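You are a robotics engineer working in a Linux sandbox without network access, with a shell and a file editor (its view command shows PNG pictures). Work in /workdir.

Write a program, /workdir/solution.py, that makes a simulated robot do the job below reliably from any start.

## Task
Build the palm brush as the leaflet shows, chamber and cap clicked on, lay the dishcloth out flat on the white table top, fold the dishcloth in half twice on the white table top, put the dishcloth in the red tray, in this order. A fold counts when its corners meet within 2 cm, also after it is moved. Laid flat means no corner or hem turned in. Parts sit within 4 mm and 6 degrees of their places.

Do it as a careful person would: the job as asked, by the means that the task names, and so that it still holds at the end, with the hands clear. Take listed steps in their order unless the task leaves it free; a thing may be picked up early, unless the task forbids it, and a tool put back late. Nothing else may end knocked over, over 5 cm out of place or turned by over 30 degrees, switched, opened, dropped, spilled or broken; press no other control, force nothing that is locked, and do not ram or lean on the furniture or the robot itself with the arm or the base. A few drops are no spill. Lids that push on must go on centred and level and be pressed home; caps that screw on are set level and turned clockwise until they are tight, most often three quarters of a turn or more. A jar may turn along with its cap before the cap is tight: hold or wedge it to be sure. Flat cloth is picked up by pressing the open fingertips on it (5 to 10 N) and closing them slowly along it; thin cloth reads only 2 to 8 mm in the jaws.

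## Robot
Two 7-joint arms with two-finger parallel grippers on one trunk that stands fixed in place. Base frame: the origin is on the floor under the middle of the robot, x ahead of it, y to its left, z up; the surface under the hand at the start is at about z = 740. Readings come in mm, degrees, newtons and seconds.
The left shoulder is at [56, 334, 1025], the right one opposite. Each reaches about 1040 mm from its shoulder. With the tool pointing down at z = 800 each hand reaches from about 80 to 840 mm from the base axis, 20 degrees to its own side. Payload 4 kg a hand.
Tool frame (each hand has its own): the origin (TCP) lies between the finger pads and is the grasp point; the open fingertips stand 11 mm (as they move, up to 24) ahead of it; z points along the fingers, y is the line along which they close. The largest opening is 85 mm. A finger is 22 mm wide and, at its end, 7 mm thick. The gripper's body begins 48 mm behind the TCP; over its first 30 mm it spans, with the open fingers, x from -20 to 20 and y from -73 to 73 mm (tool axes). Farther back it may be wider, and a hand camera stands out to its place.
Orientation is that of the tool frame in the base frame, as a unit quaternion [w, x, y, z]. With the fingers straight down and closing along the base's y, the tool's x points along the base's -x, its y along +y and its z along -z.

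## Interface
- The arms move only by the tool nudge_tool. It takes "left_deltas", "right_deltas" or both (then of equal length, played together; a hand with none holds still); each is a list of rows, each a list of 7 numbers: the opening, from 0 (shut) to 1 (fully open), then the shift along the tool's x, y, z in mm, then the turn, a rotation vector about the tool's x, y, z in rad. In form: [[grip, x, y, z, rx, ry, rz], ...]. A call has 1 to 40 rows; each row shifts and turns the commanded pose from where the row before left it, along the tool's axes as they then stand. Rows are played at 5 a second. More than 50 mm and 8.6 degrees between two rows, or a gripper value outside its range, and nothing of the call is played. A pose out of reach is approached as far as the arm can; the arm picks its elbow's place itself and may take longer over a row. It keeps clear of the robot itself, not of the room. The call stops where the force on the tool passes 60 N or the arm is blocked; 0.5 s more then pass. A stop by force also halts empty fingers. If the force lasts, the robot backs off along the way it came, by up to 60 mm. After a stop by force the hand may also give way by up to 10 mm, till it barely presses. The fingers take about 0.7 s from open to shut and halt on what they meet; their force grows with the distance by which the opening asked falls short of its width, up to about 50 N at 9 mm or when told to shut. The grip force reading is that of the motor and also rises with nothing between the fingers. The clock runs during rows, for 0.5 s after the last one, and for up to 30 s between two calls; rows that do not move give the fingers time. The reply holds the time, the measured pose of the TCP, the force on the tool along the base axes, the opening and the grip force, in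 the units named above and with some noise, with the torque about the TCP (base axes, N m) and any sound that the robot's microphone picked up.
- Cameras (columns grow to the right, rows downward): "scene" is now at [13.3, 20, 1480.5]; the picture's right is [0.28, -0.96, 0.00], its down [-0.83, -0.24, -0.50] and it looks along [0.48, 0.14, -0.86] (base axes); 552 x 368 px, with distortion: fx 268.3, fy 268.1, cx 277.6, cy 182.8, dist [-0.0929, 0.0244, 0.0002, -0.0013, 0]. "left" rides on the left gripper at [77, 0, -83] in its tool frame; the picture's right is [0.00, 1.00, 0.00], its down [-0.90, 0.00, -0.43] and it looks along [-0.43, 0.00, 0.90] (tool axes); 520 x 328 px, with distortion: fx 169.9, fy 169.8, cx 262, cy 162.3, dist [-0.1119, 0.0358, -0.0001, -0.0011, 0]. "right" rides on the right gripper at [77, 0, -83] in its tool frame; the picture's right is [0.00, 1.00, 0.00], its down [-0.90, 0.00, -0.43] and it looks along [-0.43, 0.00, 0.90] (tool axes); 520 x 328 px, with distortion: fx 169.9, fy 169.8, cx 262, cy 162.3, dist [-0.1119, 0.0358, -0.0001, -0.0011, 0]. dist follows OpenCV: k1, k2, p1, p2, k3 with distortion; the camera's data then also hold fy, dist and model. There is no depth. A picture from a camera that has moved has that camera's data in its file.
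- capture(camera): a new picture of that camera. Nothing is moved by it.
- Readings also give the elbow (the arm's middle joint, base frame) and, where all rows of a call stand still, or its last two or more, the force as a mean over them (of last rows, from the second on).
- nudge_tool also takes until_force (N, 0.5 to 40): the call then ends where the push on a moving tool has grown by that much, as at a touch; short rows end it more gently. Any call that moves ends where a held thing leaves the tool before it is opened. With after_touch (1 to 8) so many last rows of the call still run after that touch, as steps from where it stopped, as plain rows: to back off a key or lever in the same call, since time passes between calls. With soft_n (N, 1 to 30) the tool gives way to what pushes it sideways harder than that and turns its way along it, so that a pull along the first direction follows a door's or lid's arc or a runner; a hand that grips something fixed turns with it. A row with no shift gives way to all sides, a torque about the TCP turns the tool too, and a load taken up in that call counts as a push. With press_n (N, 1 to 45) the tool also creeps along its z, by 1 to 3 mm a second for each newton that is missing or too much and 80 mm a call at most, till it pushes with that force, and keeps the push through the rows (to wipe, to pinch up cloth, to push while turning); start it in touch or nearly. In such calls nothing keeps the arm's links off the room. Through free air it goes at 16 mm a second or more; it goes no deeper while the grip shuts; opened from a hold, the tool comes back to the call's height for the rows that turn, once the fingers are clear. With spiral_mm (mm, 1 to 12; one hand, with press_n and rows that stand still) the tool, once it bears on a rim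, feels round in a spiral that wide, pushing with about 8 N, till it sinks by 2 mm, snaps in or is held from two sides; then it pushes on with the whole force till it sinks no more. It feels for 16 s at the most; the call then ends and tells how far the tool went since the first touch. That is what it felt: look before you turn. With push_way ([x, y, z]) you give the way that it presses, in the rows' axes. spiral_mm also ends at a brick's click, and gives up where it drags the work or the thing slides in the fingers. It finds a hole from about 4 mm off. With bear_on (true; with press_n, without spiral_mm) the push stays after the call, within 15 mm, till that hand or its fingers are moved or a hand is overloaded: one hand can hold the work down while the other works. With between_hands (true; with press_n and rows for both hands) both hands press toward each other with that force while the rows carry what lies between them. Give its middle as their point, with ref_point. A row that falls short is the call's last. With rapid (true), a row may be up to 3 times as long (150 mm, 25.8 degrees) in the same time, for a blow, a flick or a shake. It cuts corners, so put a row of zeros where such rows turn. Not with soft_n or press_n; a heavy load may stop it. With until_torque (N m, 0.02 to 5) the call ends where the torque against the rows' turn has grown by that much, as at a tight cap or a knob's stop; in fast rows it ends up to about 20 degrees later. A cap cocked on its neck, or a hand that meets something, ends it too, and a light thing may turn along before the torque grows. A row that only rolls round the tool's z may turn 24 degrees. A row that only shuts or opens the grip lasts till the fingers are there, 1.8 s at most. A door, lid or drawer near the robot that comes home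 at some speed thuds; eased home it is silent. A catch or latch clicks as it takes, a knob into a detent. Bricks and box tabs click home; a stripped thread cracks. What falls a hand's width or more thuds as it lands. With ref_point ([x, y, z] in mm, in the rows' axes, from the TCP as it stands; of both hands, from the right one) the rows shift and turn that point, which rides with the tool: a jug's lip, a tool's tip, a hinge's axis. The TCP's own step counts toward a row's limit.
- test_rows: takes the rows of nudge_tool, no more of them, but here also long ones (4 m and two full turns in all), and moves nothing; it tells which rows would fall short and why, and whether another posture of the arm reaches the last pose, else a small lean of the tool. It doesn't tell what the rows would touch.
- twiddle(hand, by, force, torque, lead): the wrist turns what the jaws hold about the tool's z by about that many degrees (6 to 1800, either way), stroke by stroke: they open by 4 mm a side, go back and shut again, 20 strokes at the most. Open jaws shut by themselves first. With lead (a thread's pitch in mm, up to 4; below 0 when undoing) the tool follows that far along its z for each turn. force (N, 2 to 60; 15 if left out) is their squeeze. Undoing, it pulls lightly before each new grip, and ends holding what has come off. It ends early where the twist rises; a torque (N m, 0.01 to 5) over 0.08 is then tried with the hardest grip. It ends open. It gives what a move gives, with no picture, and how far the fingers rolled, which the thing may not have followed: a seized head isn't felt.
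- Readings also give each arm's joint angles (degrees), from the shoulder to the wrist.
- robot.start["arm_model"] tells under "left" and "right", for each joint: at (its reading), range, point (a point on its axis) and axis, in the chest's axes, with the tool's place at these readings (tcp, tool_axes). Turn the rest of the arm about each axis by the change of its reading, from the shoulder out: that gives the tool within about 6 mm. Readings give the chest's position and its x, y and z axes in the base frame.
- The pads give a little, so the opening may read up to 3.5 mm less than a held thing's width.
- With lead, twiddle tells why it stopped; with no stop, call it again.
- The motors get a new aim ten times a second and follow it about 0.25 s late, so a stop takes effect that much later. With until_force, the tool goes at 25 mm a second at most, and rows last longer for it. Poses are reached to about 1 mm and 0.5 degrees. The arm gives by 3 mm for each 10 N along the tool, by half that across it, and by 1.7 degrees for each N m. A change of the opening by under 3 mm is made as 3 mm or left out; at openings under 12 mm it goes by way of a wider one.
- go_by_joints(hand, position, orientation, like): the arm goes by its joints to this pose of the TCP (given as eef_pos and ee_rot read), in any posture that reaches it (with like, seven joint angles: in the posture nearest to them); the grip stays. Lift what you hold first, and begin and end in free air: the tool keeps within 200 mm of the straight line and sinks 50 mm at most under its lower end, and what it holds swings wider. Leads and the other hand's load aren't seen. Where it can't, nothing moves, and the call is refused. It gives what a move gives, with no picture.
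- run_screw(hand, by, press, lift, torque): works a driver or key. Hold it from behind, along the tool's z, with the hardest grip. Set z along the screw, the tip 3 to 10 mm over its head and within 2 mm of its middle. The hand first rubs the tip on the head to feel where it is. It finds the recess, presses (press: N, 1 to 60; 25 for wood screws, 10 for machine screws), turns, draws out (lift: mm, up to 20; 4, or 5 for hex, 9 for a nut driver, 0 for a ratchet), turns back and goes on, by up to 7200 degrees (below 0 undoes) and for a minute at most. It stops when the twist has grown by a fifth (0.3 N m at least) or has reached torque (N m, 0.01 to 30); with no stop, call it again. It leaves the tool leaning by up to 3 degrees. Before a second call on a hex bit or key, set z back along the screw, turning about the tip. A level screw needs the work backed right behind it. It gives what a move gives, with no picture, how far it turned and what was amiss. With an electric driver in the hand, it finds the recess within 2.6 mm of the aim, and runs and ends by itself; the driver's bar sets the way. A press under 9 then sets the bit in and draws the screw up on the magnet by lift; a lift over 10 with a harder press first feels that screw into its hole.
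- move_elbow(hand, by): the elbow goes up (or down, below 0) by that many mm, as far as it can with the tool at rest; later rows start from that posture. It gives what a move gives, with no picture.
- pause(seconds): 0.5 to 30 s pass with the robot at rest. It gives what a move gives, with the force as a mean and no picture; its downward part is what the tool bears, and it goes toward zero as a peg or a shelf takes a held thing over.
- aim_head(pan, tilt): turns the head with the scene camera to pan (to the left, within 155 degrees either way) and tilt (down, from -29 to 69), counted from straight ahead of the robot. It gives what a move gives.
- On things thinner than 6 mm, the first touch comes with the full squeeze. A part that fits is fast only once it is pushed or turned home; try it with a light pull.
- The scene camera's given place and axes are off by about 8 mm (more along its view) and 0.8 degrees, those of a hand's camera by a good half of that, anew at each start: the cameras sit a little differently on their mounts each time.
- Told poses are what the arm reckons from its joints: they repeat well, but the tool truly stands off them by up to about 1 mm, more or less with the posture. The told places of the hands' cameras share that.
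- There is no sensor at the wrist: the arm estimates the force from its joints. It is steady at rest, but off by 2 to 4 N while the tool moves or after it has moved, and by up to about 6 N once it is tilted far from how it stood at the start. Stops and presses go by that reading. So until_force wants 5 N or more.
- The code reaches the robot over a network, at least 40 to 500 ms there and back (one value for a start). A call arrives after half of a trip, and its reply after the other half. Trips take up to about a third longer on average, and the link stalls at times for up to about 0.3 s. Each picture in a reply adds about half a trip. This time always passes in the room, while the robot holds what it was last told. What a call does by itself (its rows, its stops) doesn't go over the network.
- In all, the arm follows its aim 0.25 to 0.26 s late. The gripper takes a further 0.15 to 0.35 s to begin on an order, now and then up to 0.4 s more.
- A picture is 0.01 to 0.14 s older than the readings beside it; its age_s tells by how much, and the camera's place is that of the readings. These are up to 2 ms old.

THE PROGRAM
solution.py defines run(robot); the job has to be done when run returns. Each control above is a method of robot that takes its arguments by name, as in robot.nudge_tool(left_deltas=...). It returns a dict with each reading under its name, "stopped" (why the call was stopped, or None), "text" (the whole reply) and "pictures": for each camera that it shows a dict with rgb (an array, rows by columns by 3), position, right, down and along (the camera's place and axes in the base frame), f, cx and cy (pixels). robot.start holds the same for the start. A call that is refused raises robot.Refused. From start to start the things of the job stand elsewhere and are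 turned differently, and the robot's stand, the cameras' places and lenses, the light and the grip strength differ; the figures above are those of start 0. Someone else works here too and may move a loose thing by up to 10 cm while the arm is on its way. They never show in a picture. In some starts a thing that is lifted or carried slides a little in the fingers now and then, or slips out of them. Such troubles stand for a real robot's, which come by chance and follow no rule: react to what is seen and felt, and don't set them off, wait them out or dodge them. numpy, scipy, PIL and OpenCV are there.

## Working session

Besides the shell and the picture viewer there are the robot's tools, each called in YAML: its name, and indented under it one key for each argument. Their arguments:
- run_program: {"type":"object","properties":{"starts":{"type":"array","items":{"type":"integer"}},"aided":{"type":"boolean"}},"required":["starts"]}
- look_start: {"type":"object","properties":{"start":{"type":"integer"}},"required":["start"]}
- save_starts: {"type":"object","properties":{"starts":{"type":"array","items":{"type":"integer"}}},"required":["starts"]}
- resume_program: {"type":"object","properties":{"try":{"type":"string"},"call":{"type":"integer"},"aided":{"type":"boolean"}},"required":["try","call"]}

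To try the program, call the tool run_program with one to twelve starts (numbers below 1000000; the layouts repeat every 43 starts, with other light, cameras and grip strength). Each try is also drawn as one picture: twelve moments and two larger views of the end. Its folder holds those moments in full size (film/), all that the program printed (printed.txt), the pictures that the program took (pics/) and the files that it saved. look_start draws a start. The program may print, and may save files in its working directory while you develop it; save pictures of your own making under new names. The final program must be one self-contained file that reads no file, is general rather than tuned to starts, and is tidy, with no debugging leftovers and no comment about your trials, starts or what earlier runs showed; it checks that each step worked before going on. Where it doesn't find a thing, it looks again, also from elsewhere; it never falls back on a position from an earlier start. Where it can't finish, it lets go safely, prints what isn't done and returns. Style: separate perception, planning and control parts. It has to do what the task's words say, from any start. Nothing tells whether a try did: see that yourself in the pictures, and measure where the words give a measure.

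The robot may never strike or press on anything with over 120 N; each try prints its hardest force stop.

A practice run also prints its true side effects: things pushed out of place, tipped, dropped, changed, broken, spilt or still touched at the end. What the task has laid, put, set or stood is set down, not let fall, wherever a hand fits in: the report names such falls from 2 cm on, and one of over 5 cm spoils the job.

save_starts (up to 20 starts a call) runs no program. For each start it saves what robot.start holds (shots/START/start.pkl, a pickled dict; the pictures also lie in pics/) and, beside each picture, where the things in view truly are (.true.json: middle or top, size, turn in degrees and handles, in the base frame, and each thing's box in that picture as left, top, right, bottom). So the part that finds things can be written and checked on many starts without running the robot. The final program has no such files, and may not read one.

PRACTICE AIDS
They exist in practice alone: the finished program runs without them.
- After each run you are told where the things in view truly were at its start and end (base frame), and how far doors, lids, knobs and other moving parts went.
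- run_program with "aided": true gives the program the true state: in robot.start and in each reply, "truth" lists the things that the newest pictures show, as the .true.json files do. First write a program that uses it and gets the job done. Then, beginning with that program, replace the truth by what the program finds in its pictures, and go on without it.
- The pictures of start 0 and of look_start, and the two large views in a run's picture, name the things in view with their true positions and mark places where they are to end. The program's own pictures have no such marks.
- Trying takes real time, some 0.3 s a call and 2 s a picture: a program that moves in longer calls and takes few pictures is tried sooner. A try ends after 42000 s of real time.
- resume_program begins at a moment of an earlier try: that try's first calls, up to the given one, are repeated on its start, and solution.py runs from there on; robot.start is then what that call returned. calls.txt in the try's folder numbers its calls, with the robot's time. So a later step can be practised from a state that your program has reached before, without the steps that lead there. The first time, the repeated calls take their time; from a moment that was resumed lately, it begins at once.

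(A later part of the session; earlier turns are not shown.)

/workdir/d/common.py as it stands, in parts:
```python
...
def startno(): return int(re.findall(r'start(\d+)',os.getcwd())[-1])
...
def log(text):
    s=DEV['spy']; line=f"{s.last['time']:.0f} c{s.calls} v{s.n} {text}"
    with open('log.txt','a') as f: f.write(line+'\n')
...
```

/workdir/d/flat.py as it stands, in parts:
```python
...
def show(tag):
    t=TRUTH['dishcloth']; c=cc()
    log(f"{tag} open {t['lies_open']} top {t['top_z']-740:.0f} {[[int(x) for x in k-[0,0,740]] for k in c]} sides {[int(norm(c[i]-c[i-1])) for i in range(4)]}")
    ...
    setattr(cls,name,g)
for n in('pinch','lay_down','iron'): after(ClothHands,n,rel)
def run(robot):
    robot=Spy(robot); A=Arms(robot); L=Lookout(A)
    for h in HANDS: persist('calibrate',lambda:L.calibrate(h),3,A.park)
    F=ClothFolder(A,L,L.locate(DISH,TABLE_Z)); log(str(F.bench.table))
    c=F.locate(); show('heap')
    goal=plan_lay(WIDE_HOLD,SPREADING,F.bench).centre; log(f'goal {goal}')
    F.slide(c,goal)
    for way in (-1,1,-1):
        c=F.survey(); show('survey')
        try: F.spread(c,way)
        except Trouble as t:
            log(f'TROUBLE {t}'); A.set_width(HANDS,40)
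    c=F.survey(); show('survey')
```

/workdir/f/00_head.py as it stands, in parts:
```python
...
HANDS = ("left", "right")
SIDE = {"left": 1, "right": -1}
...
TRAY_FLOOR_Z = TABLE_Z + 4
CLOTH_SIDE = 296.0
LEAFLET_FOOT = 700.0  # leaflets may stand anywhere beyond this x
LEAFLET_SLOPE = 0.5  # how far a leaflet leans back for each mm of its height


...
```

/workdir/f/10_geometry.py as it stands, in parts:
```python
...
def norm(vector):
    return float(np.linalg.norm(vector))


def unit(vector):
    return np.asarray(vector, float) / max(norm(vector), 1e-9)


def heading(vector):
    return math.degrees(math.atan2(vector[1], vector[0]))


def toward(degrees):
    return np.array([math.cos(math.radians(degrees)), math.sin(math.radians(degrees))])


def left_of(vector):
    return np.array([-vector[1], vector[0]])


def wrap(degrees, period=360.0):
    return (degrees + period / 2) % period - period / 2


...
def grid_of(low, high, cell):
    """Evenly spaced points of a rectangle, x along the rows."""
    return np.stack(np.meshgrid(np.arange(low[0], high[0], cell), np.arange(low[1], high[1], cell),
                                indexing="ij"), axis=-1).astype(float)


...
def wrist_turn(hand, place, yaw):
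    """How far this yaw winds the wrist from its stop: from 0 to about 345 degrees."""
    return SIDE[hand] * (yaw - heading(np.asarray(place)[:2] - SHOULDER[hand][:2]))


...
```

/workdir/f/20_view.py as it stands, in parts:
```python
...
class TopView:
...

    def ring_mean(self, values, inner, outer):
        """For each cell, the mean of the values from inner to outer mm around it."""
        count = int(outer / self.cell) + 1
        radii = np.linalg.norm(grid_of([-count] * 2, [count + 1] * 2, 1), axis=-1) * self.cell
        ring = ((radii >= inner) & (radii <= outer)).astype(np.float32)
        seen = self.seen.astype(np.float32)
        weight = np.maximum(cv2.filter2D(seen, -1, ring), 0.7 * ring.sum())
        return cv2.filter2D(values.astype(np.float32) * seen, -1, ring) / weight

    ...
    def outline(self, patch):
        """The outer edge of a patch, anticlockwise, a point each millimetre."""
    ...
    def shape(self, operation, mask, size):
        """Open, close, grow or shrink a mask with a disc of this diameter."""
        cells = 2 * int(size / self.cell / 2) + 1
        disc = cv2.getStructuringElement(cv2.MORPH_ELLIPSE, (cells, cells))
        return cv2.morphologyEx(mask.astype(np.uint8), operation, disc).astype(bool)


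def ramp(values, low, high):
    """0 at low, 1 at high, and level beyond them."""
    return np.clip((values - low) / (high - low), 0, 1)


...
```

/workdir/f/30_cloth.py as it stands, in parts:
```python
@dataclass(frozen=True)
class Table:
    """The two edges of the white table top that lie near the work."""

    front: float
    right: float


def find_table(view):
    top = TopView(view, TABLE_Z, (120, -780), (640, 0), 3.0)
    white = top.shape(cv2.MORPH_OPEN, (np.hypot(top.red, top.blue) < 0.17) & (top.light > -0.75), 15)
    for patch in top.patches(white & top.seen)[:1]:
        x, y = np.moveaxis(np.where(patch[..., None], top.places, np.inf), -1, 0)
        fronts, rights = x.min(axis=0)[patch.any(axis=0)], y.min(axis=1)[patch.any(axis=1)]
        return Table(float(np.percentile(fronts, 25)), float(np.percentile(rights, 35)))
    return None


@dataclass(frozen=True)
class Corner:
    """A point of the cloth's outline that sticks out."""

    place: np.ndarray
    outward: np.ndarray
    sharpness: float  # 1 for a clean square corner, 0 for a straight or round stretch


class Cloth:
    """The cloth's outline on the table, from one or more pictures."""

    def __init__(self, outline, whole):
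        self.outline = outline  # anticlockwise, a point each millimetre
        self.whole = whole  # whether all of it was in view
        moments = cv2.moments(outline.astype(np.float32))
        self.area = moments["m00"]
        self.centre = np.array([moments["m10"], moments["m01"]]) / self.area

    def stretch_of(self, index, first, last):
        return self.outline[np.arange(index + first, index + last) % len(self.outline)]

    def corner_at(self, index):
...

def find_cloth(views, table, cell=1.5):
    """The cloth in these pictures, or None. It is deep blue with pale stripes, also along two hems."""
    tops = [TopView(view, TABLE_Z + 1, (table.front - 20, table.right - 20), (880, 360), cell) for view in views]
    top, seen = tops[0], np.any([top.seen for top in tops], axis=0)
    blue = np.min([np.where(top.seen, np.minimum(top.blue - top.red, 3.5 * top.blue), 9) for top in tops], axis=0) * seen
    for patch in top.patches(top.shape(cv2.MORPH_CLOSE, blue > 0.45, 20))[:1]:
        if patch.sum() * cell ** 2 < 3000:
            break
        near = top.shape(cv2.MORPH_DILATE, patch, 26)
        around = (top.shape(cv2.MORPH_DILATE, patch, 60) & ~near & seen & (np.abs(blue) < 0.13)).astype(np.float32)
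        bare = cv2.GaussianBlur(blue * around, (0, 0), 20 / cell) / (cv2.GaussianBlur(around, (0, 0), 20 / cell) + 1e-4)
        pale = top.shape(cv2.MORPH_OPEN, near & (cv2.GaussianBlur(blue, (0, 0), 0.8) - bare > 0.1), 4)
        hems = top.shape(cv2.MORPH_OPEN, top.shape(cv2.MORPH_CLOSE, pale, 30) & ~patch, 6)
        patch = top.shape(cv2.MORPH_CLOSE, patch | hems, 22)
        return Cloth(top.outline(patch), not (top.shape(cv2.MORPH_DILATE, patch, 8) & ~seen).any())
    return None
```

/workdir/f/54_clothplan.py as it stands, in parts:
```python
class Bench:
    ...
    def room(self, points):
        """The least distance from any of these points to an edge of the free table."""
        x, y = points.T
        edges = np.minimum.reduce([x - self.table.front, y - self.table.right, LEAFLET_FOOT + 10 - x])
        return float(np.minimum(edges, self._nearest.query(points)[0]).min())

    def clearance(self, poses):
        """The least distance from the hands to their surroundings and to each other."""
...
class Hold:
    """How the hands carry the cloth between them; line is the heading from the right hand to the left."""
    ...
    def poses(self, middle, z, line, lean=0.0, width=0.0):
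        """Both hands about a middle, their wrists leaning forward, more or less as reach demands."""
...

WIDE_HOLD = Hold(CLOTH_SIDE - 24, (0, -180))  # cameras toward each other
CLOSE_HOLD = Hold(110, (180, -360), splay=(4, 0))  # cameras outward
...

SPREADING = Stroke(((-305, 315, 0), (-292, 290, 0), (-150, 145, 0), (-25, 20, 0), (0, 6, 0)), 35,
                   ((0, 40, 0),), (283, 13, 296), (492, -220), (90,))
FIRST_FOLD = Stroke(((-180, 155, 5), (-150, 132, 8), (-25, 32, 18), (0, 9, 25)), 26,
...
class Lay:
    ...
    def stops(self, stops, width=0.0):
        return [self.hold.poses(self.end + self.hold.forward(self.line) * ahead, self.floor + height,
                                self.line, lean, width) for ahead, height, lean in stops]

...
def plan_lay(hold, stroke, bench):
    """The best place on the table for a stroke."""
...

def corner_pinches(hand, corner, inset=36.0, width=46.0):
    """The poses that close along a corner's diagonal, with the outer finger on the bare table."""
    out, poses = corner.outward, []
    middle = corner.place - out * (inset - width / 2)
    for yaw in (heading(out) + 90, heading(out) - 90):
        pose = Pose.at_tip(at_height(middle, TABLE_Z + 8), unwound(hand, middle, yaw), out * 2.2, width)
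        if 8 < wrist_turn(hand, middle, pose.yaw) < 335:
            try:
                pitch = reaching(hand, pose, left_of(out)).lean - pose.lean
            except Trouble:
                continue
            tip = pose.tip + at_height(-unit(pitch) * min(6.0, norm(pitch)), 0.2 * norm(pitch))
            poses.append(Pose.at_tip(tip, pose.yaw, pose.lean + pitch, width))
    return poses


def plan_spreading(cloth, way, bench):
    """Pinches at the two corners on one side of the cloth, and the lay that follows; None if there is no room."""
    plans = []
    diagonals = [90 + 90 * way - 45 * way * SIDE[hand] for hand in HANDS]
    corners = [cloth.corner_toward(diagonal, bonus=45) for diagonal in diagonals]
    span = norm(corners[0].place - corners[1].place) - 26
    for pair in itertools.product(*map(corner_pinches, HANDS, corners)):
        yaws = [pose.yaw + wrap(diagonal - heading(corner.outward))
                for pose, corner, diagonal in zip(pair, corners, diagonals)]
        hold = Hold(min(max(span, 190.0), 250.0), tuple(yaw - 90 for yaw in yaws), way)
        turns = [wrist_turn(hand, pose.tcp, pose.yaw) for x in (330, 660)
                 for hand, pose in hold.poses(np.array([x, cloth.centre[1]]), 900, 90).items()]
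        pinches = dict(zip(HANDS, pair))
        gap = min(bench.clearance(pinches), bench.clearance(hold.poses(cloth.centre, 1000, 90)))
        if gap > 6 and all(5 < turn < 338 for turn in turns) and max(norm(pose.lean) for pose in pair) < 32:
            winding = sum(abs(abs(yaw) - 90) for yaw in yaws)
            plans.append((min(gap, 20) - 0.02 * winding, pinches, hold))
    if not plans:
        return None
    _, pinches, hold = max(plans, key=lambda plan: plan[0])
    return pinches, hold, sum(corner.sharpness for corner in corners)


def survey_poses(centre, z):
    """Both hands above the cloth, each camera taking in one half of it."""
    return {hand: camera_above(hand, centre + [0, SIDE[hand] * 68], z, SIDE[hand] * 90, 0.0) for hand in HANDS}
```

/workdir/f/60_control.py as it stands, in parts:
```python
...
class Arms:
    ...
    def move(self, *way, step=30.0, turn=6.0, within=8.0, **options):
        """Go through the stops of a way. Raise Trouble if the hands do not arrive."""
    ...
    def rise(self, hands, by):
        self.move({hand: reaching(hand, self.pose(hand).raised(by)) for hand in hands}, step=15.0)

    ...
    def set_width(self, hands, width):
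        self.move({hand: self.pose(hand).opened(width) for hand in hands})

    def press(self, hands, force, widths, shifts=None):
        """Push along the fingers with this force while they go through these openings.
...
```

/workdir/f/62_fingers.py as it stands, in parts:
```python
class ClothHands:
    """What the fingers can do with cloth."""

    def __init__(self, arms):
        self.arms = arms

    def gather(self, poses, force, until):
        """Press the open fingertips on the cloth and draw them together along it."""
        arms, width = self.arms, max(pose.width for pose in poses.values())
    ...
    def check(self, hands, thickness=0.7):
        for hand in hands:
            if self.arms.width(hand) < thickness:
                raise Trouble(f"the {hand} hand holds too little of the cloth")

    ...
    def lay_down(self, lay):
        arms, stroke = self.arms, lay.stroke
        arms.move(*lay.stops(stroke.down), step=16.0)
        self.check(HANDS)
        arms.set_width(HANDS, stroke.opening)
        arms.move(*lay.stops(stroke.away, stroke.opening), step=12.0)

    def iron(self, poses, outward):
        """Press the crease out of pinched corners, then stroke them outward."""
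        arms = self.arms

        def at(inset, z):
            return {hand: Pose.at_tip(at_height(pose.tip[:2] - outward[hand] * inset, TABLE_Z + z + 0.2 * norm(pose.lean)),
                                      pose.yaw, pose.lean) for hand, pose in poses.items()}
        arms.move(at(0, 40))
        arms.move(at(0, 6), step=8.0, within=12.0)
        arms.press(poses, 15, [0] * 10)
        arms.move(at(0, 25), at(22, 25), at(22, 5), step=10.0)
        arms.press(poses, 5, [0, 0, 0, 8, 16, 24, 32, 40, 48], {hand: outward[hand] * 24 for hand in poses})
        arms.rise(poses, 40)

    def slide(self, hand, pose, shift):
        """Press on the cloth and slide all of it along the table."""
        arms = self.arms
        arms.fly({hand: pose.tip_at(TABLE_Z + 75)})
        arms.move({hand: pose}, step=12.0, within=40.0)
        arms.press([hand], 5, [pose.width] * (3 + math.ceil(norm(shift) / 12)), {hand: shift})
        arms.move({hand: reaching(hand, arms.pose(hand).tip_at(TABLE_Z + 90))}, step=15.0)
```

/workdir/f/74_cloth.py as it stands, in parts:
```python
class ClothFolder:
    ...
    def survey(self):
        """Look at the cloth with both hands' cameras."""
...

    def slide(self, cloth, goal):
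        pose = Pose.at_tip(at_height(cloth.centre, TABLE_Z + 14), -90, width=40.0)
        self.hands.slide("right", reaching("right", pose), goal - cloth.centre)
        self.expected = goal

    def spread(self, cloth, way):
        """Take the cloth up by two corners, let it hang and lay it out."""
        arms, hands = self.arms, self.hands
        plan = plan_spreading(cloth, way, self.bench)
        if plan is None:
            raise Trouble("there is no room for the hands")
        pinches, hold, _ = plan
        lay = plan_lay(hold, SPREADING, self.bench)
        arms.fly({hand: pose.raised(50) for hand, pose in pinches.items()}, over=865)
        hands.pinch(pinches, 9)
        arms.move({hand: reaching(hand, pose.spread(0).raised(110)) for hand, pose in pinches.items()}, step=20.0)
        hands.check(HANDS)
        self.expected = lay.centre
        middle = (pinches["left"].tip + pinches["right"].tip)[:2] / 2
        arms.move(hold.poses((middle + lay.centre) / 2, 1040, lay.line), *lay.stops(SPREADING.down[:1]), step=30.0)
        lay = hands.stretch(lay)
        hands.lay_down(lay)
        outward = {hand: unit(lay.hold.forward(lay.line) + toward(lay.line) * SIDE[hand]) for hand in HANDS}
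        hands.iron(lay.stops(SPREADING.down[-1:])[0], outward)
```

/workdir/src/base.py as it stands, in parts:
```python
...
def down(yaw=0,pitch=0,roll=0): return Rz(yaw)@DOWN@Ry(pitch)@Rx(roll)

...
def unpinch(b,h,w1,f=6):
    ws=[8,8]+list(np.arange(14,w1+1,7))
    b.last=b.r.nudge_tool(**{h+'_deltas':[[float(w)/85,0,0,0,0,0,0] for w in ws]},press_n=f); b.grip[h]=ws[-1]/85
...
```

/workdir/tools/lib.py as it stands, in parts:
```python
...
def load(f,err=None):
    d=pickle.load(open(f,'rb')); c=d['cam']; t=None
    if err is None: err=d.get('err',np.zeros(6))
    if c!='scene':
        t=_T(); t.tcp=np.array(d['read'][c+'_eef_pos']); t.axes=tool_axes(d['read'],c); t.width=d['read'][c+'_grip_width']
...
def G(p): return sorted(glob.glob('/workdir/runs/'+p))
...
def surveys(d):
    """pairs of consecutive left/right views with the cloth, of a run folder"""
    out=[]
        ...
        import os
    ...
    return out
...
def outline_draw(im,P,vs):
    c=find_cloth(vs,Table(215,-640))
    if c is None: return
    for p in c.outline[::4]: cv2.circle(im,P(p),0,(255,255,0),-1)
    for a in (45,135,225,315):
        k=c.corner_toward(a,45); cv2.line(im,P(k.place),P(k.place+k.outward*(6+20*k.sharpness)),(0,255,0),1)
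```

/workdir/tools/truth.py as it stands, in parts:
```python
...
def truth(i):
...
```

View /workdir/v/a.png

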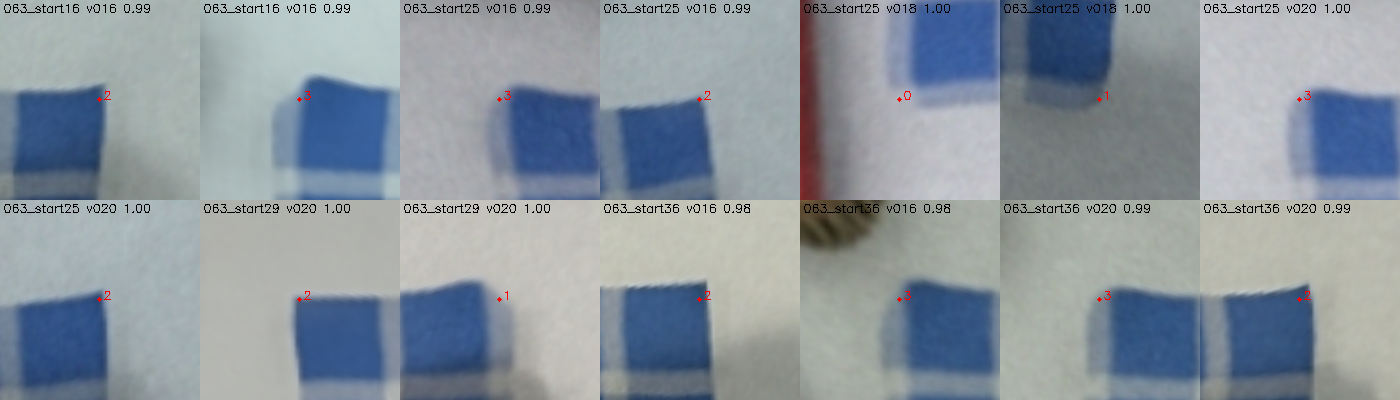

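```bash
cd /workdir && python - <<'E'
s=open('f/30_cloth.py').read()
a=s.index('@dataclass(frozen=True)\nclass Corner'); b=s.index('def find_cloth')
s=s[:a]+'''@dataclass(frozen=True)
class Corner:
    """A point of the cloth's outline that sticks out."""

    place: np.ndarray
    outward: np.ndarray
    cut: float = math.inf  # how far short of its place the outline stays
    quality: float = 0.0  # 1 for one of the cloth's own corners lying open, 0 for a round fold


class Cloth:
    """The cloth's outline on the table, and its pattern."""

    def __init__(self, outline, whole, blue_at):
        self.outline = outline  # anticlockwise, a point each millimetre
        self.whole = whole  # whether all of it was in view
        self.blue_at = blue_at
        moments = cv2.moments(outline.astype(np.float32))
        self.area = moments["m00"]
        self.centre = np.array([moments["m10"], moments["m01"]]) / self.area

    def _edge(self, index, first, last):
        """The middle and direction of a stretch of the outline, and how far it strays from straight."""
        points = self.outline[np.arange(index + first, index + last) % len(self.outline)]
        middle = points.mean(axis=0)
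        way = np.linalg.svd(points - middle, full_matrices=False)[2][0]
        return middle, way * np.sign(way @ (points[-1] - points[0])), np.abs((points - middle) @ left_of(way)).max()

    def _pattern_match(self, place, first, second):
        """How well the stripes between these two edges agree with those at a corner of the cloth."""
        spots = grid_of((3, 3), (66, 66), 2.0)
        blue = self.blue_at(place + spots @ [first, second]).ravel()
        patterns = [((spots + shift) % STRIPE_PITCH > STRIPE_WIDTH).all(axis=-1).ravel()
                    for shift in itertools.product((-2, 2, STRIPE_WIDTH - 2, STRIPE_WIDTH + 2), repeat=2)]
        return float(np.corrcoef([blue + 1e-6 * spots[..., 0].ravel(), *patterns])[0, 1:].max())

    def corner_toward(self, direction):
        """The point that lies farthest this way; of a corner, the point where its edges meet."""
        index = int((self.outline @ toward(direction)).argmax())
        for _ in range(3):
            (before, coming, stray), (after, going, other) = self._edge(index, -48, -10), self._edge(index, 11, 49)
            turn = wrap(heading(going) - heading(coming))
            outward = -left_of(toward(heading(coming) + turn / 2))
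            if not 50 < turn < 150:
                return Corner(self.outline[index], outward)
            place = before + coming * np.linalg.solve(np.array([coming, going]).T, after - before)[0]
            index = int(np.linalg.norm(self.outline - place, axis=1).argmin())
        point = self.outline[index]
        cut = norm(place - point) * np.sign((place - point) @ outward)
        quality = (ramp(turn, 50, 75) * ramp(cut, 20, 10) * ramp(max(stray, other), 9, 3)
                   * (0.5 + 0.5 * ramp(self._pattern_match(place, -coming, going), 0.3, 0.75)))
        return Corner(place if cut < 11 else point, outward, cut, float(quality))

    def corners(self, line):
        """The four corners of a rectangular cloth, anticlockwise from the one ahead and left of line."""
        angle = line + wrap(cv2.minAreaRect(self.outline.astype(np.float32))[2] - line, 90)
        return [self.corner_toward(angle + 45 + 90 * k) for k in range(4)]

    def extremes(self):
        """All corners and bulges, at least 30 mm apart."""
        found = []
        for corner in sorted(map(self.corner_toward, range(0, 360, 12)), key=lambda corner: -corner.quality):
            if all(norm(corner.place - other.place) > 30 for other in found):
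                found.append(corner)
        return found

    def distance_from(self, other):
        """How far this outline typically lies from another, where it was in view."""
        return float(np.percentile(cKDTree(other.outline).query(self.outline)[0], 40))


'''+s[b:]
s=s.replace("not (top.shape(cv2.MORPH_DILATE, patch, 8) & ~seen).any())","not (top.shape(cv2.MORPH_DILATE, patch, 8) & ~seen).any(),\n                     lambda places: top.read(blue, places))")
open('f/30_cloth.py','w').write(s)
s=open('f/20_view.py').read()
s=s.replace('''    def ring_mean(''','''    def read(self, values, places):
        """The values of a map at these places."""
        rows, columns = np.moveaxis((places - self.places[0, 0]) / self.cell, -1, 0).astype(np.float32)
        return cv2.remap(values.astype(np.float32), columns, rows, cv2.INTER_LINEAR)

    def ring_mean(''')
open('f/20_view.py','w').write(s)
s=open('f/00_head.py').read()
s=s.replace("CLOTH_SIDE = 296.0\n","CLOTH_SIDE = 296.0\nSTRIPE_PITCH = CLOTH_SIDE / 6\nSTRIPE_WIDTH = 10.0\n")
open('f/00_head.py','w').write(s)
s=open('f/54_clothplan.py').read()
a=s.index('def plan_spreading'); b=s.index('def survey_poses')
s=s[:a]+'''def corner_pairs(cloth):
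    """Pairs of corners (left, right) to hang the cloth from, best first, each with its merit and way to lay."""
    pairs = []
    for left, right in itertools.permutations(cloth.extremes(), 2):
        across = left.place - right.place
        skew, span = abs(wrap(heading(across) - 90)), norm(across)
        if skew < 65 and 120 < span < CLOTH_SIDE + 25:
            way = -1 if left_of(across) @ (cloth.centre - right.place) > 0 else 1
            beyond = ((cloth.outline - right.place) @ left_of(unit(across)) * way).max()
            merit = left.quality + right.quality + span / 400 - beyond / 150 - skew / 200 - 0.1 * way
            pairs.append((merit, way, (left, right)))
    return sorted(pairs, key=lambda pair: -pair[0])


def plan_hanging(corners, way, centre, bench):
    """The pinches at two corners and the hold that hangs the cloth from them; None if there is no room."""
    plans = []
    diagonals = [90 + 90 * way - 45 * way * SIDE[hand] for hand in HANDS]
    span = np.clip(norm(corners[0].place - corners[1].place) - 1.2 * CORNER_INSET, 185, 225)
    for pair in itertools.product(*map(corner_pinches, HANDS, corners)):
        yaws = [pose.yaw + wrap(diagonal - heading(corner.outward))
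                for pose, corner, diagonal in zip(pair, corners, diagonals)]
        hold, pinches = Hold(span, tuple(yaw - 90 for yaw in yaws), way), dict(zip(HANDS, pair))
        turns = [wrist_turn(hand, [x, centre[1] + SIDE[hand] * 120], yaw) for x in (335, 650) for hand, yaw in zip(HANDS, yaws)]
        gap = min(bench.clearance(pinches), bench.clearance(hold.poses(centre, 1000, 90)))
        if gap > 6 and all(5 < turn < 338 for turn in turns) and max(norm(pose.lean) for pose in pair) < 32:
            winding = sum(abs(abs(yaw) - 90) for yaw in yaws)
            plans.append((min(gap, 20) - 0.02 * winding, pinches, hold))
    return max(plans, key=lambda plan: plan[0])[1:] if plans else None


def plan_spreading(cloth, bench):
    """The best pair of corners that the hands can take: the pinches, the lay and the corners' quality."""
    middle = plan_lay(WIDE_HOLD, SPREADING, bench).centre
    for _, way, corners in corner_pairs(cloth)[:8]:
        plan = plan_hanging(corners, way, middle, bench)
        if plan:
            return plan[0], plan_lay(plan[1], SPREADING, bench), min(corner.quality for corner in corners)
    return None


def plan_slide(cloth, bench):
    """Where to slide a heap: toward the robot, so that its far corners trail out of it."""
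    middle = plan_lay(WIDE_HOLD, SPREADING, bench).centre
    x = np.clip(cloth.centre[0] - 140, max(bench.table.front + 110, 400), 470)
    return np.array([x, min(max(cloth.centre[1], bench.table.right + 190), middle[1])])


'''+s[b:]
s=s.replace("def corner_pinches(hand, corner, inset=36.0, width=46.0):","def corner_pinches(hand, corner):")
s=s.replace("    middle = corner.place - out * (inset - width / 2)\n","    inset, width = CORNER_INSET, CORNER_WIDTH\n    middle = corner.place - out * (inset - width / 2)\n")
s=s.replace("out * 2.2, width)","out * CORNER_ROLL, width)")
s=s.replace("WIDE_HOLD = Hold(","CORNER_INSET, CORNER_WIDTH, CORNER_ROLL = 50.0, 38.0, 0.5\nWIDE_HOLD = Hold(")
s=s.replace("((0, 40, 0),), (283, 13, 296)","((0, 40, 0),), (262, 34, 296)").replace("((-305, 315, 0), (-292, 290, 0), (-150, 145, 0), (-25, 20, 0), (0, 6, 0))","((-305, 300, 0), (-290, 272, 0), (-225, 228, 0), (-25, 22, 0), (0, 7, 0))")
open('f/54_clothplan.py','w').write(s)
s=open('f/62_fingers.py').read()
a=s.index('    def iron'); b=s.index('    def slide')
s=s[:a]+'''    def unpinch(self, outward):
        """Undo a pinch on the table: the inner fingers stay, the outer ones draw the corners flat."""
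        widths = [0, 0, 0, *np.arange(8, CORNER_WIDTH + UNPINCH_EXTRA, 6)]
        self.arms.press(outward, UNPINCH_FORCE, widths, {hand: way * widths[-1] / 2 for hand, way in outward.items()})
        self.arms.rise(outward, 40)

'''+s[b:]
s=s.replace('''        self.check(HANDS)
        arms.set_width(HANDS, stroke.opening)
        arms.move(*lay.stops(stroke.away, stroke.opening), step=12.0)''','''        self.check(HANDS)

    def leave(self, lay):
        self.arms.set_width(HANDS, lay.stroke.opening)
        self.arms.move(*lay.stops(lay.stroke.away, lay.stroke.opening), step=12.0)''')
s=s.replace("        arms, stroke = self.arms, lay.stroke\n        arms.move(*lay.stops(stroke.down), step=16.0)","        self.arms.move(*lay.stops(lay.stroke.down), step=16.0)")
s=s.replace("class ClothHands:","UNPINCH_EXTRA, UNPINCH_FORCE = 3, 7\n\n\nclass ClothHands:")
open('f/62_fingers.py','w').write(s)
s=open('f/74_cloth.py').read()
s=s.replace('''    def slide(self, cloth, goal):
''','''    def slide(self, cloth):
        goal = plan_slide(cloth, self.bench)
''').replace("self.expected = goal\n","self.expected = goal + [40, 0]\n")
s=s.replace("def spread(self, cloth, way):","def spread(self, cloth):").replace("plan_spreading(cloth, way, self.bench)","plan_spreading(cloth, self.bench)")
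s=s.replace("        pinches, hold, _ = plan\n        lay = plan_lay(hold, SPREADING, self.bench)\n","        pinches, lay, _ = plan\n")
s=s.replace("arms.move(hold.poses(","arms.move(lay.hold.poses(")
s=s.replace("hands.iron(lay.stops(SPREADING.down[-1:])[0], outward)","hands.unpinch(outward)")
open('f/74_cloth.py','w').write(s)
s=open('tools/lib.py').read()
s=s.replace("""    for a in (45,135,225,315):
        k=c.corner_toward(a,45); cv2.line(im,P(k.place),P(k.place+k.outward*(6+20*k.sharpness)),(0,255,0),1)""","""    for k in c.extremes():
        cv2.line(im,P(k.place),P(k.place+k.outward*(5+25*k.quality)),(0,255,0),1)
    for m,w,(a,b) in corner_pairs(c)[:1]: cv2.line(im,P(a.place),P(b.place),(255,0,255),1)""")
open('tools/lib.py','w').write(s)
E
python - <<'E'
exec(open('/workdir/tools/lib.py').read())
ims=[]
for d in G('063_*'):
    for p in surveys(d):
        vs=[load(f) for f in p]; t=vs[1].truth['dishcloth']; c=find_cloth(vs,Table(215,-640)); cs=np.array(t['own_corners'])
        out=''
        for k in (c.corners(0) if t['lies_open']>.85 else corner_pairs(c)[0][2]):
            i=np.argmin(np.linalg.norm(cs[:,:2]-k.place,axis=1)); out+=f" | c{i} {(k.place-cs[i,:2]).round().astype(int)} z{cs[i,2]-741:.0f} cut{k.cut:.0f} q{k.quality:.1f}"
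        print(d[-2:],t['lies_open'],'%.3f'%(c.area/296**2),out, corner_pairs(c)[0][1])
E
python - <<'E'
s=open('/workdir/d/flat.py').read()
s=s.replace("for n in('pinch','lay_down','iron')","for n in('pinch','lay_down','unpinch')")
s=s[:s.index("    goal=plan_lay")]+'''    global CORNER_INSET,CORNER_WIDTH,CORNER_ROLL
    CORNER_INSET,CORNER_WIDTH,CORNER_ROLL={16:(50,38,.5),29:(46,34,.5),25:(54,38,0),36:(46,38,1),31:(50,38,.5),8:(44,30,0)}[startno()]
    F.slide(c)
    for k in range(2):
        c=F.survey(); show('survey')
        try: F.spread(c)
        except Trouble as t:
            log(f'TROUBLE {t}'); A.set_width(HANDS,40)
    c=F.survey(); show('survey')
'''
open('/workdir/d/flat.py','w').write(s)
E
./mk flat
```

```text
16 0.46 0.461  | c3 [-1  3] z1 cut3 q1.0 | c2 [0 0] z0 cut4 q1.0 -1
16 0.99 0.994  | c3 [-1  7] z0 cut15 q0.5 | c0 [-1  2] z0 cut11 q0.9 | c1 [-3  1] z0 cut5 q1.0 | c2 [ 4 -1] z5 cut1 q1.0 1
16 0.91 0.903  | c3 [24  8] z8 cut4 q0.9 | c0 [-1  7] z0 cut9 q1.0 | c1 [6 0] z0 cut12 q0.8 | c2 [11 -3] z12 cut7 q0.5 1
16 0.9 0.913  | c3 [28 16] z7 cut6 q1.0 | c0 [2 8] z0 cut10 q1.0 | c1 [-4 -5] z0 cut10 q1.0 | c2 [ 1 -6] z2 cut5 q0.7 1
25 0.33 0.320  | c3 [-4  1] z0 cut4 q0.8 | c2 [3 8] z1 cut1 q0.5 -1
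25 0.99 0.977  | c3 [-3  2] z0 cut13 q0.7 | c0 [10 -1] z0 cut12 q0.8 | c1 [-2  2] z0 cut2 q1.0 | c2 [-1  0] z0 cut2 q0.9 -1
25 1.0 0.982  | c3 [-4  7] z0 cut11 q0.9 | c0 [8 3] z0 cut12 q0.8 | c1 [-8  0] z0 cut7 q1.0 | c2 [-1 -1] z0 cut3 q1.0 -1
25 1.0 0.991  | c3 [ 5 10] z0 cut10 q1.0 | c0 [8 2] z0 cut13 q0.7 | c1 [-6 -1] z0 cut7 q1.0 | c2 [ 3 -5] z4 cut5 q1.0 -1
29 0.34 0.325  | c3 [-1  1] z0 cut5 q0.7 | c2 [5 1] z0 cut8 q0.8 -1
29 0.34 0.323  | c3 [-2  3] z0 cut6 q0.7 | c2 [5 1] z0 cut8 q0.7 -1
29 0.89 0.898  | c2 [3 3] z0 cut6 q1.0 | c3 [-7  0] z0 cut7 q1.0 | c0 [-36 -47] z0 cut2 q0.9 | c1 [-1 -2] z0 cut4 q1.0 -1
29 1.0 0.990  | c2 [0 1] z0 cut2 q1.0 | c3 [-6  2] z0 cut8 q1.0 | c0 [ 0 -3] z0 cut11 q0.9 | c1 [ 0 -1] z0 cut13 q0.7 1
36 0.5 0.493  | c3 [0 2] z0 cut4 q1.0 | c2 [ 1 -3] z0 cut4 q1.0 -1
36 0.98 0.986  | c3 [0 3] z0 cut15 q0.5 | c0 [ 8 -2] z0 cut12 q0.8 | c1 [-1  1] z0 cut2 q1.0 | c2 [ 7 -4] z8 cut3 q1.0 1
36 0.98 0.985  | c3 [-2  2] z0 cut14 q0.6 | c0 [ 8 -3] z0 cut13 q0.7 | c1 [-1  0] z0 cut3 q1.0 | c2 [ 6 -4] z8 cut3 q1.0 -1
36 0.99 0.988  | c3 [5 7] z0 cut9 q1.0 | c0 [10 -1] z0 cut12 q0.8 | c1 [-2  0] z0 cut4 q1.0 | c2 [ 4 -8] z5 cut5 q1.0 -1
```

```bash
cd /workdir && ls f d tools && wc -l f/*.py && cat mk && cat d/flat.py && cat f/62_fingers.py f/74_cloth.py
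```

```text
d:
brush.py
common.py
flat.py
post.py
survey.py

f:
00_head.py
10_geometry.py
20_view.py
25_tray.py
27_parts.py
30_cloth.py
50_reach.py
52_brushplan.py
54_clothplan.py
60_control.py
62_fingers.py
70_job.py
72_brush.py
74_cloth.py

tools:
lib.py
m.py
montage.py
truth.py
   41 f/00_head.py
  122 f/10_geometry.py
  148 f/20_view.py
   67 f/25_tray.py
  109 f/27_parts.py
  106 f/30_cloth.py
   85 f/50_reach.py
   43 f/52_brushplan.py
  196 f/54_clothplan.py
  183 f/60_control.py
   77 f/62_fingers.py
   82 f/70_job.py
  124 f/72_brush.py
   49 f/74_cloth.py
 1432 total
#!/bin/bash
cd /workdir
python - "$@" <<'P'
import sys,glob
s='\n\n'.join(open(f).read().rstrip('\n')+'\n' for f in sorted(glob.glob('f/*.py')))
if len(sys.argv)>1: s+='\n\n'+open('d/common.py').read()+'\n'+open('d/'+sys.argv[1]+'.py').read()
open('solution.py','w').write(s); compile(s,'solution.py','exec')
P
def cc(): return np.array(TRUTH['dishcloth']['own_corners'])
def show(tag):
    t=TRUTH['dishcloth']; c=cc()
    log(f"{tag} open {t['lies_open']} top {t['top_z']-740:.0f} {[[int(x) for x in k-[0,0,740]] for k in c]} sides {[int(norm(c[i]-c[i-1])) for i in range(4)]}")
def rel(tag):
    A=DEV['arms']; out=''
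    for h in HANDS:
        p=A.pose(h); c=cc(); k=int(np.argmin(np.linalg.norm(c-p.tip,axis=1))); e=c[k]-p.tip
        out+=f" | {h[0]} c{k} {e.round().astype(int)} w{A.width(h)} f{A.squeeze(h):.0f} lean{norm(p.lean):.0f}"
    log(tag+out)
def after(cls,name,fn):
    f=getattr(cls,name)
    def g(*a,**k):
        r=f(*a,**k); fn(name); return r
    setattr(cls,name,g)
for n in('pinch','lay_down','unpinch'): after(ClothHands,n,rel)
def run(robot):
    robot=Spy(robot); A=Arms(robot); L=Lookout(A)
    for h in HANDS: persist('calibrate',lambda:L.calibrate(h),3,A.park)
    F=ClothFolder(A,L,L.locate(DISH,TABLE_Z)); log(str(F.bench.table))
    c=F.locate(); show('heap')
    global CORNER_INSET,CORNER_WIDTH,CORNER_ROLL
    CORNER_INSET,CORNER_WIDTH,CORNER_ROLL={16:(50,38,.5),29:(46,34,.5),25:(54,38,0),36:(46,38,1),31:(50,38,.5),8:(44,30,0)}[startno()]
    F.slide(c)
    for k in range(2):
        c=F.survey(); show('survey')
        try: F.spread(c)
        except Trouble as t:
            log(f'TROUBLE {t}'); A.set_width(HANDS,40)
    c=F.survey(); show('survey')
UNPINCH_EXTRA, UNPINCH_FORCE = 3, 7


class ClothHands:
    """What the fingers can do with cloth."""

    def __init__(self, arms):
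        self.arms = arms

    def gather(self, poses, force, until):
        """Press the open fingertips on the cloth and draw them together along it."""
        arms, width = self.arms, max(pose.width for pose in poses.values())
        arms.move(poses, step=12.0, within=25.0)
        arms.press(poses, force, [width] * 4 + [*np.arange(width - 7, until + 3.2, -7), until])

    def shut(self, hands):
        """Shut the fingers, anew where they stalled with little force."""
        arms = self.arms
        arms.set_width(hands, 0)
        for _ in range(2):
            weak = [hand for hand in hands if arms.squeeze(hand) < 25]
            if weak:
                arms.move({hand: arms.pose(hand).opened(arms.width(hand) + 3.2) for hand in weak})
                arms.set_width(weak, 0)

    def pinch(self, poses, force):
        self.gather(poses, force, 5.0)
        self.shut(list(poses))

    def clamp(self, poses):
        """Close on a standing fold without pressing on the table."""
        arms, width = self.arms, max(pose.width for pose in poses.values())
        arms.move(poses, step=15.0)
        widths = [*np.arange(width - 8, 10, -8), 0, 0, 0, 0]
        arms.move(*[{hand: pose.spread(width) for hand, pose in poses.items()} for width in widths])

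    def check(self, hands, thickness=0.7):
        for hand in hands:
            if self.arms.width(hand) < thickness:
                raise Trouble(f"the {hand} hand holds too little of the cloth")

    def tension(self, line):
        return float((self.arms.force("right") - self.arms.force("left"))[:2] @ toward(line)) / 2

    def stretch(self, lay):
        """Part the hands until the cloth between them is taut; return the lay with that span."""
        slack = self.tension(lay.line)
        while lay.hold.span < CLOTH_SIDE - 24:
            wider = replace(lay, hold=replace(lay.hold, span=min(lay.hold.span + 8, CLOTH_SIDE - 24)))
            self.arms.move(*wider.stops(lay.stroke.down[:1]))
            report(f"   span {wider.hold.span:.0f} tension {self.tension(lay.line) - slack:.1f}")
            if self.tension(lay.line) - slack > 3.5:
                break
            lay = wider
        return lay

    def lay_down(self, lay):
        self.arms.move(*lay.stops(lay.stroke.down), step=16.0)
        self.check(HANDS)

    def leave(self, lay):
        self.arms.set_width(HANDS, lay.stroke.opening)
        self.arms.move(*lay.stops(lay.stroke.away, lay.stroke.opening), step=12.0)

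    def unpinch(self, outward):
        """Undo a pinch on the table: the inner fingers stay, the outer ones draw the corners flat."""
        widths = [0, 0, 0, *np.arange(8, CORNER_WIDTH + UNPINCH_EXTRA, 6)]
        self.arms.press(outward, UNPINCH_FORCE, widths, {hand: way * widths[-1] / 2 for hand, way in outward.items()})
        self.arms.rise(outward, 40)

    def slide(self, hand, pose, shift):
        """Press on the cloth and slide all of it along the table."""
        arms = self.arms
        arms.fly({hand: pose.tip_at(TABLE_Z + 75)})
        arms.move({hand: pose}, step=12.0, within=40.0)
        arms.press([hand], 5, [pose.width] * (3 + math.ceil(norm(shift) / 12)), {hand: shift})
        arms.move({hand: reaching(hand, arms.pose(hand).tip_at(TABLE_Z + 90))}, step=15.0)
class ClothFolder:
    """Spreads the dishcloth, folds it twice and lays it in the tray."""

    def __init__(self, arms, lookout, brush):
        self.arms, self.lookout, self.hands = arms, lookout, ClothHands(arms)
        table = lookout.search(find_table, "table")
        self.bench = Bench(table, lookout.search(find_tray, "tray"), brush)
        self.expected = None  # where the cloth should be

    def locate(self):
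        return self.lookout.search(lambda view: find_cloth([view], self.bench.table, 3.0), "dishcloth")

    def survey(self):
        """Look at the cloth with both hands' cameras."""
        centre = self.locate().centre if self.expected is None else self.expected
        self.expected = None
        for z in (872, 900, 950):
            self.arms.fly(survey_poses(centre, z), over=872)
            cloth = find_cloth([self.arms.look(hand) for hand in HANDS], self.bench.table)
            if cloth and cloth.whole:
                self.expected = cloth.centre
                return cloth
            centre = (cloth or self.locate()).centre
        raise Trouble("the cloth is not wholly in view")

    def slide(self, cloth):
        goal = plan_slide(cloth, self.bench)
        pose = Pose.at_tip(at_height(cloth.centre, TABLE_Z + 14), -90, width=40.0)
        self.hands.slide("right", reaching("right", pose), goal - cloth.centre)
        self.expected = goal + [40, 0]

    def spread(self, cloth):
        """Take the cloth up by two corners, let it hang and lay it out."""
        arms, hands = self.arms, self.hands
        plan = plan_spreading(cloth, self.bench)
        if plan is None:
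            raise Trouble("there is no room for the hands")
        pinches, lay, _ = plan
        arms.fly({hand: pose.raised(50) for hand, pose in pinches.items()}, over=865)
        hands.pinch(pinches, 9)
        arms.move({hand: reaching(hand, pose.spread(0).raised(110)) for hand, pose in pinches.items()}, step=20.0)
        hands.check(HANDS)
        self.expected = lay.centre
        middle = (pinches["left"].tip + pinches["right"].tip)[:2] / 2
        arms.move(lay.hold.poses((middle + lay.centre) / 2, 1040, lay.line), *lay.stops(SPREADING.down[:1]), step=30.0)
        lay = hands.stretch(lay)
        hands.lay_down(lay)
        outward = {hand: unit(lay.hold.forward(lay.line) + toward(lay.line) * SIDE[hand]) for hand in HANDS}
        hands.unpinch(outward)
```

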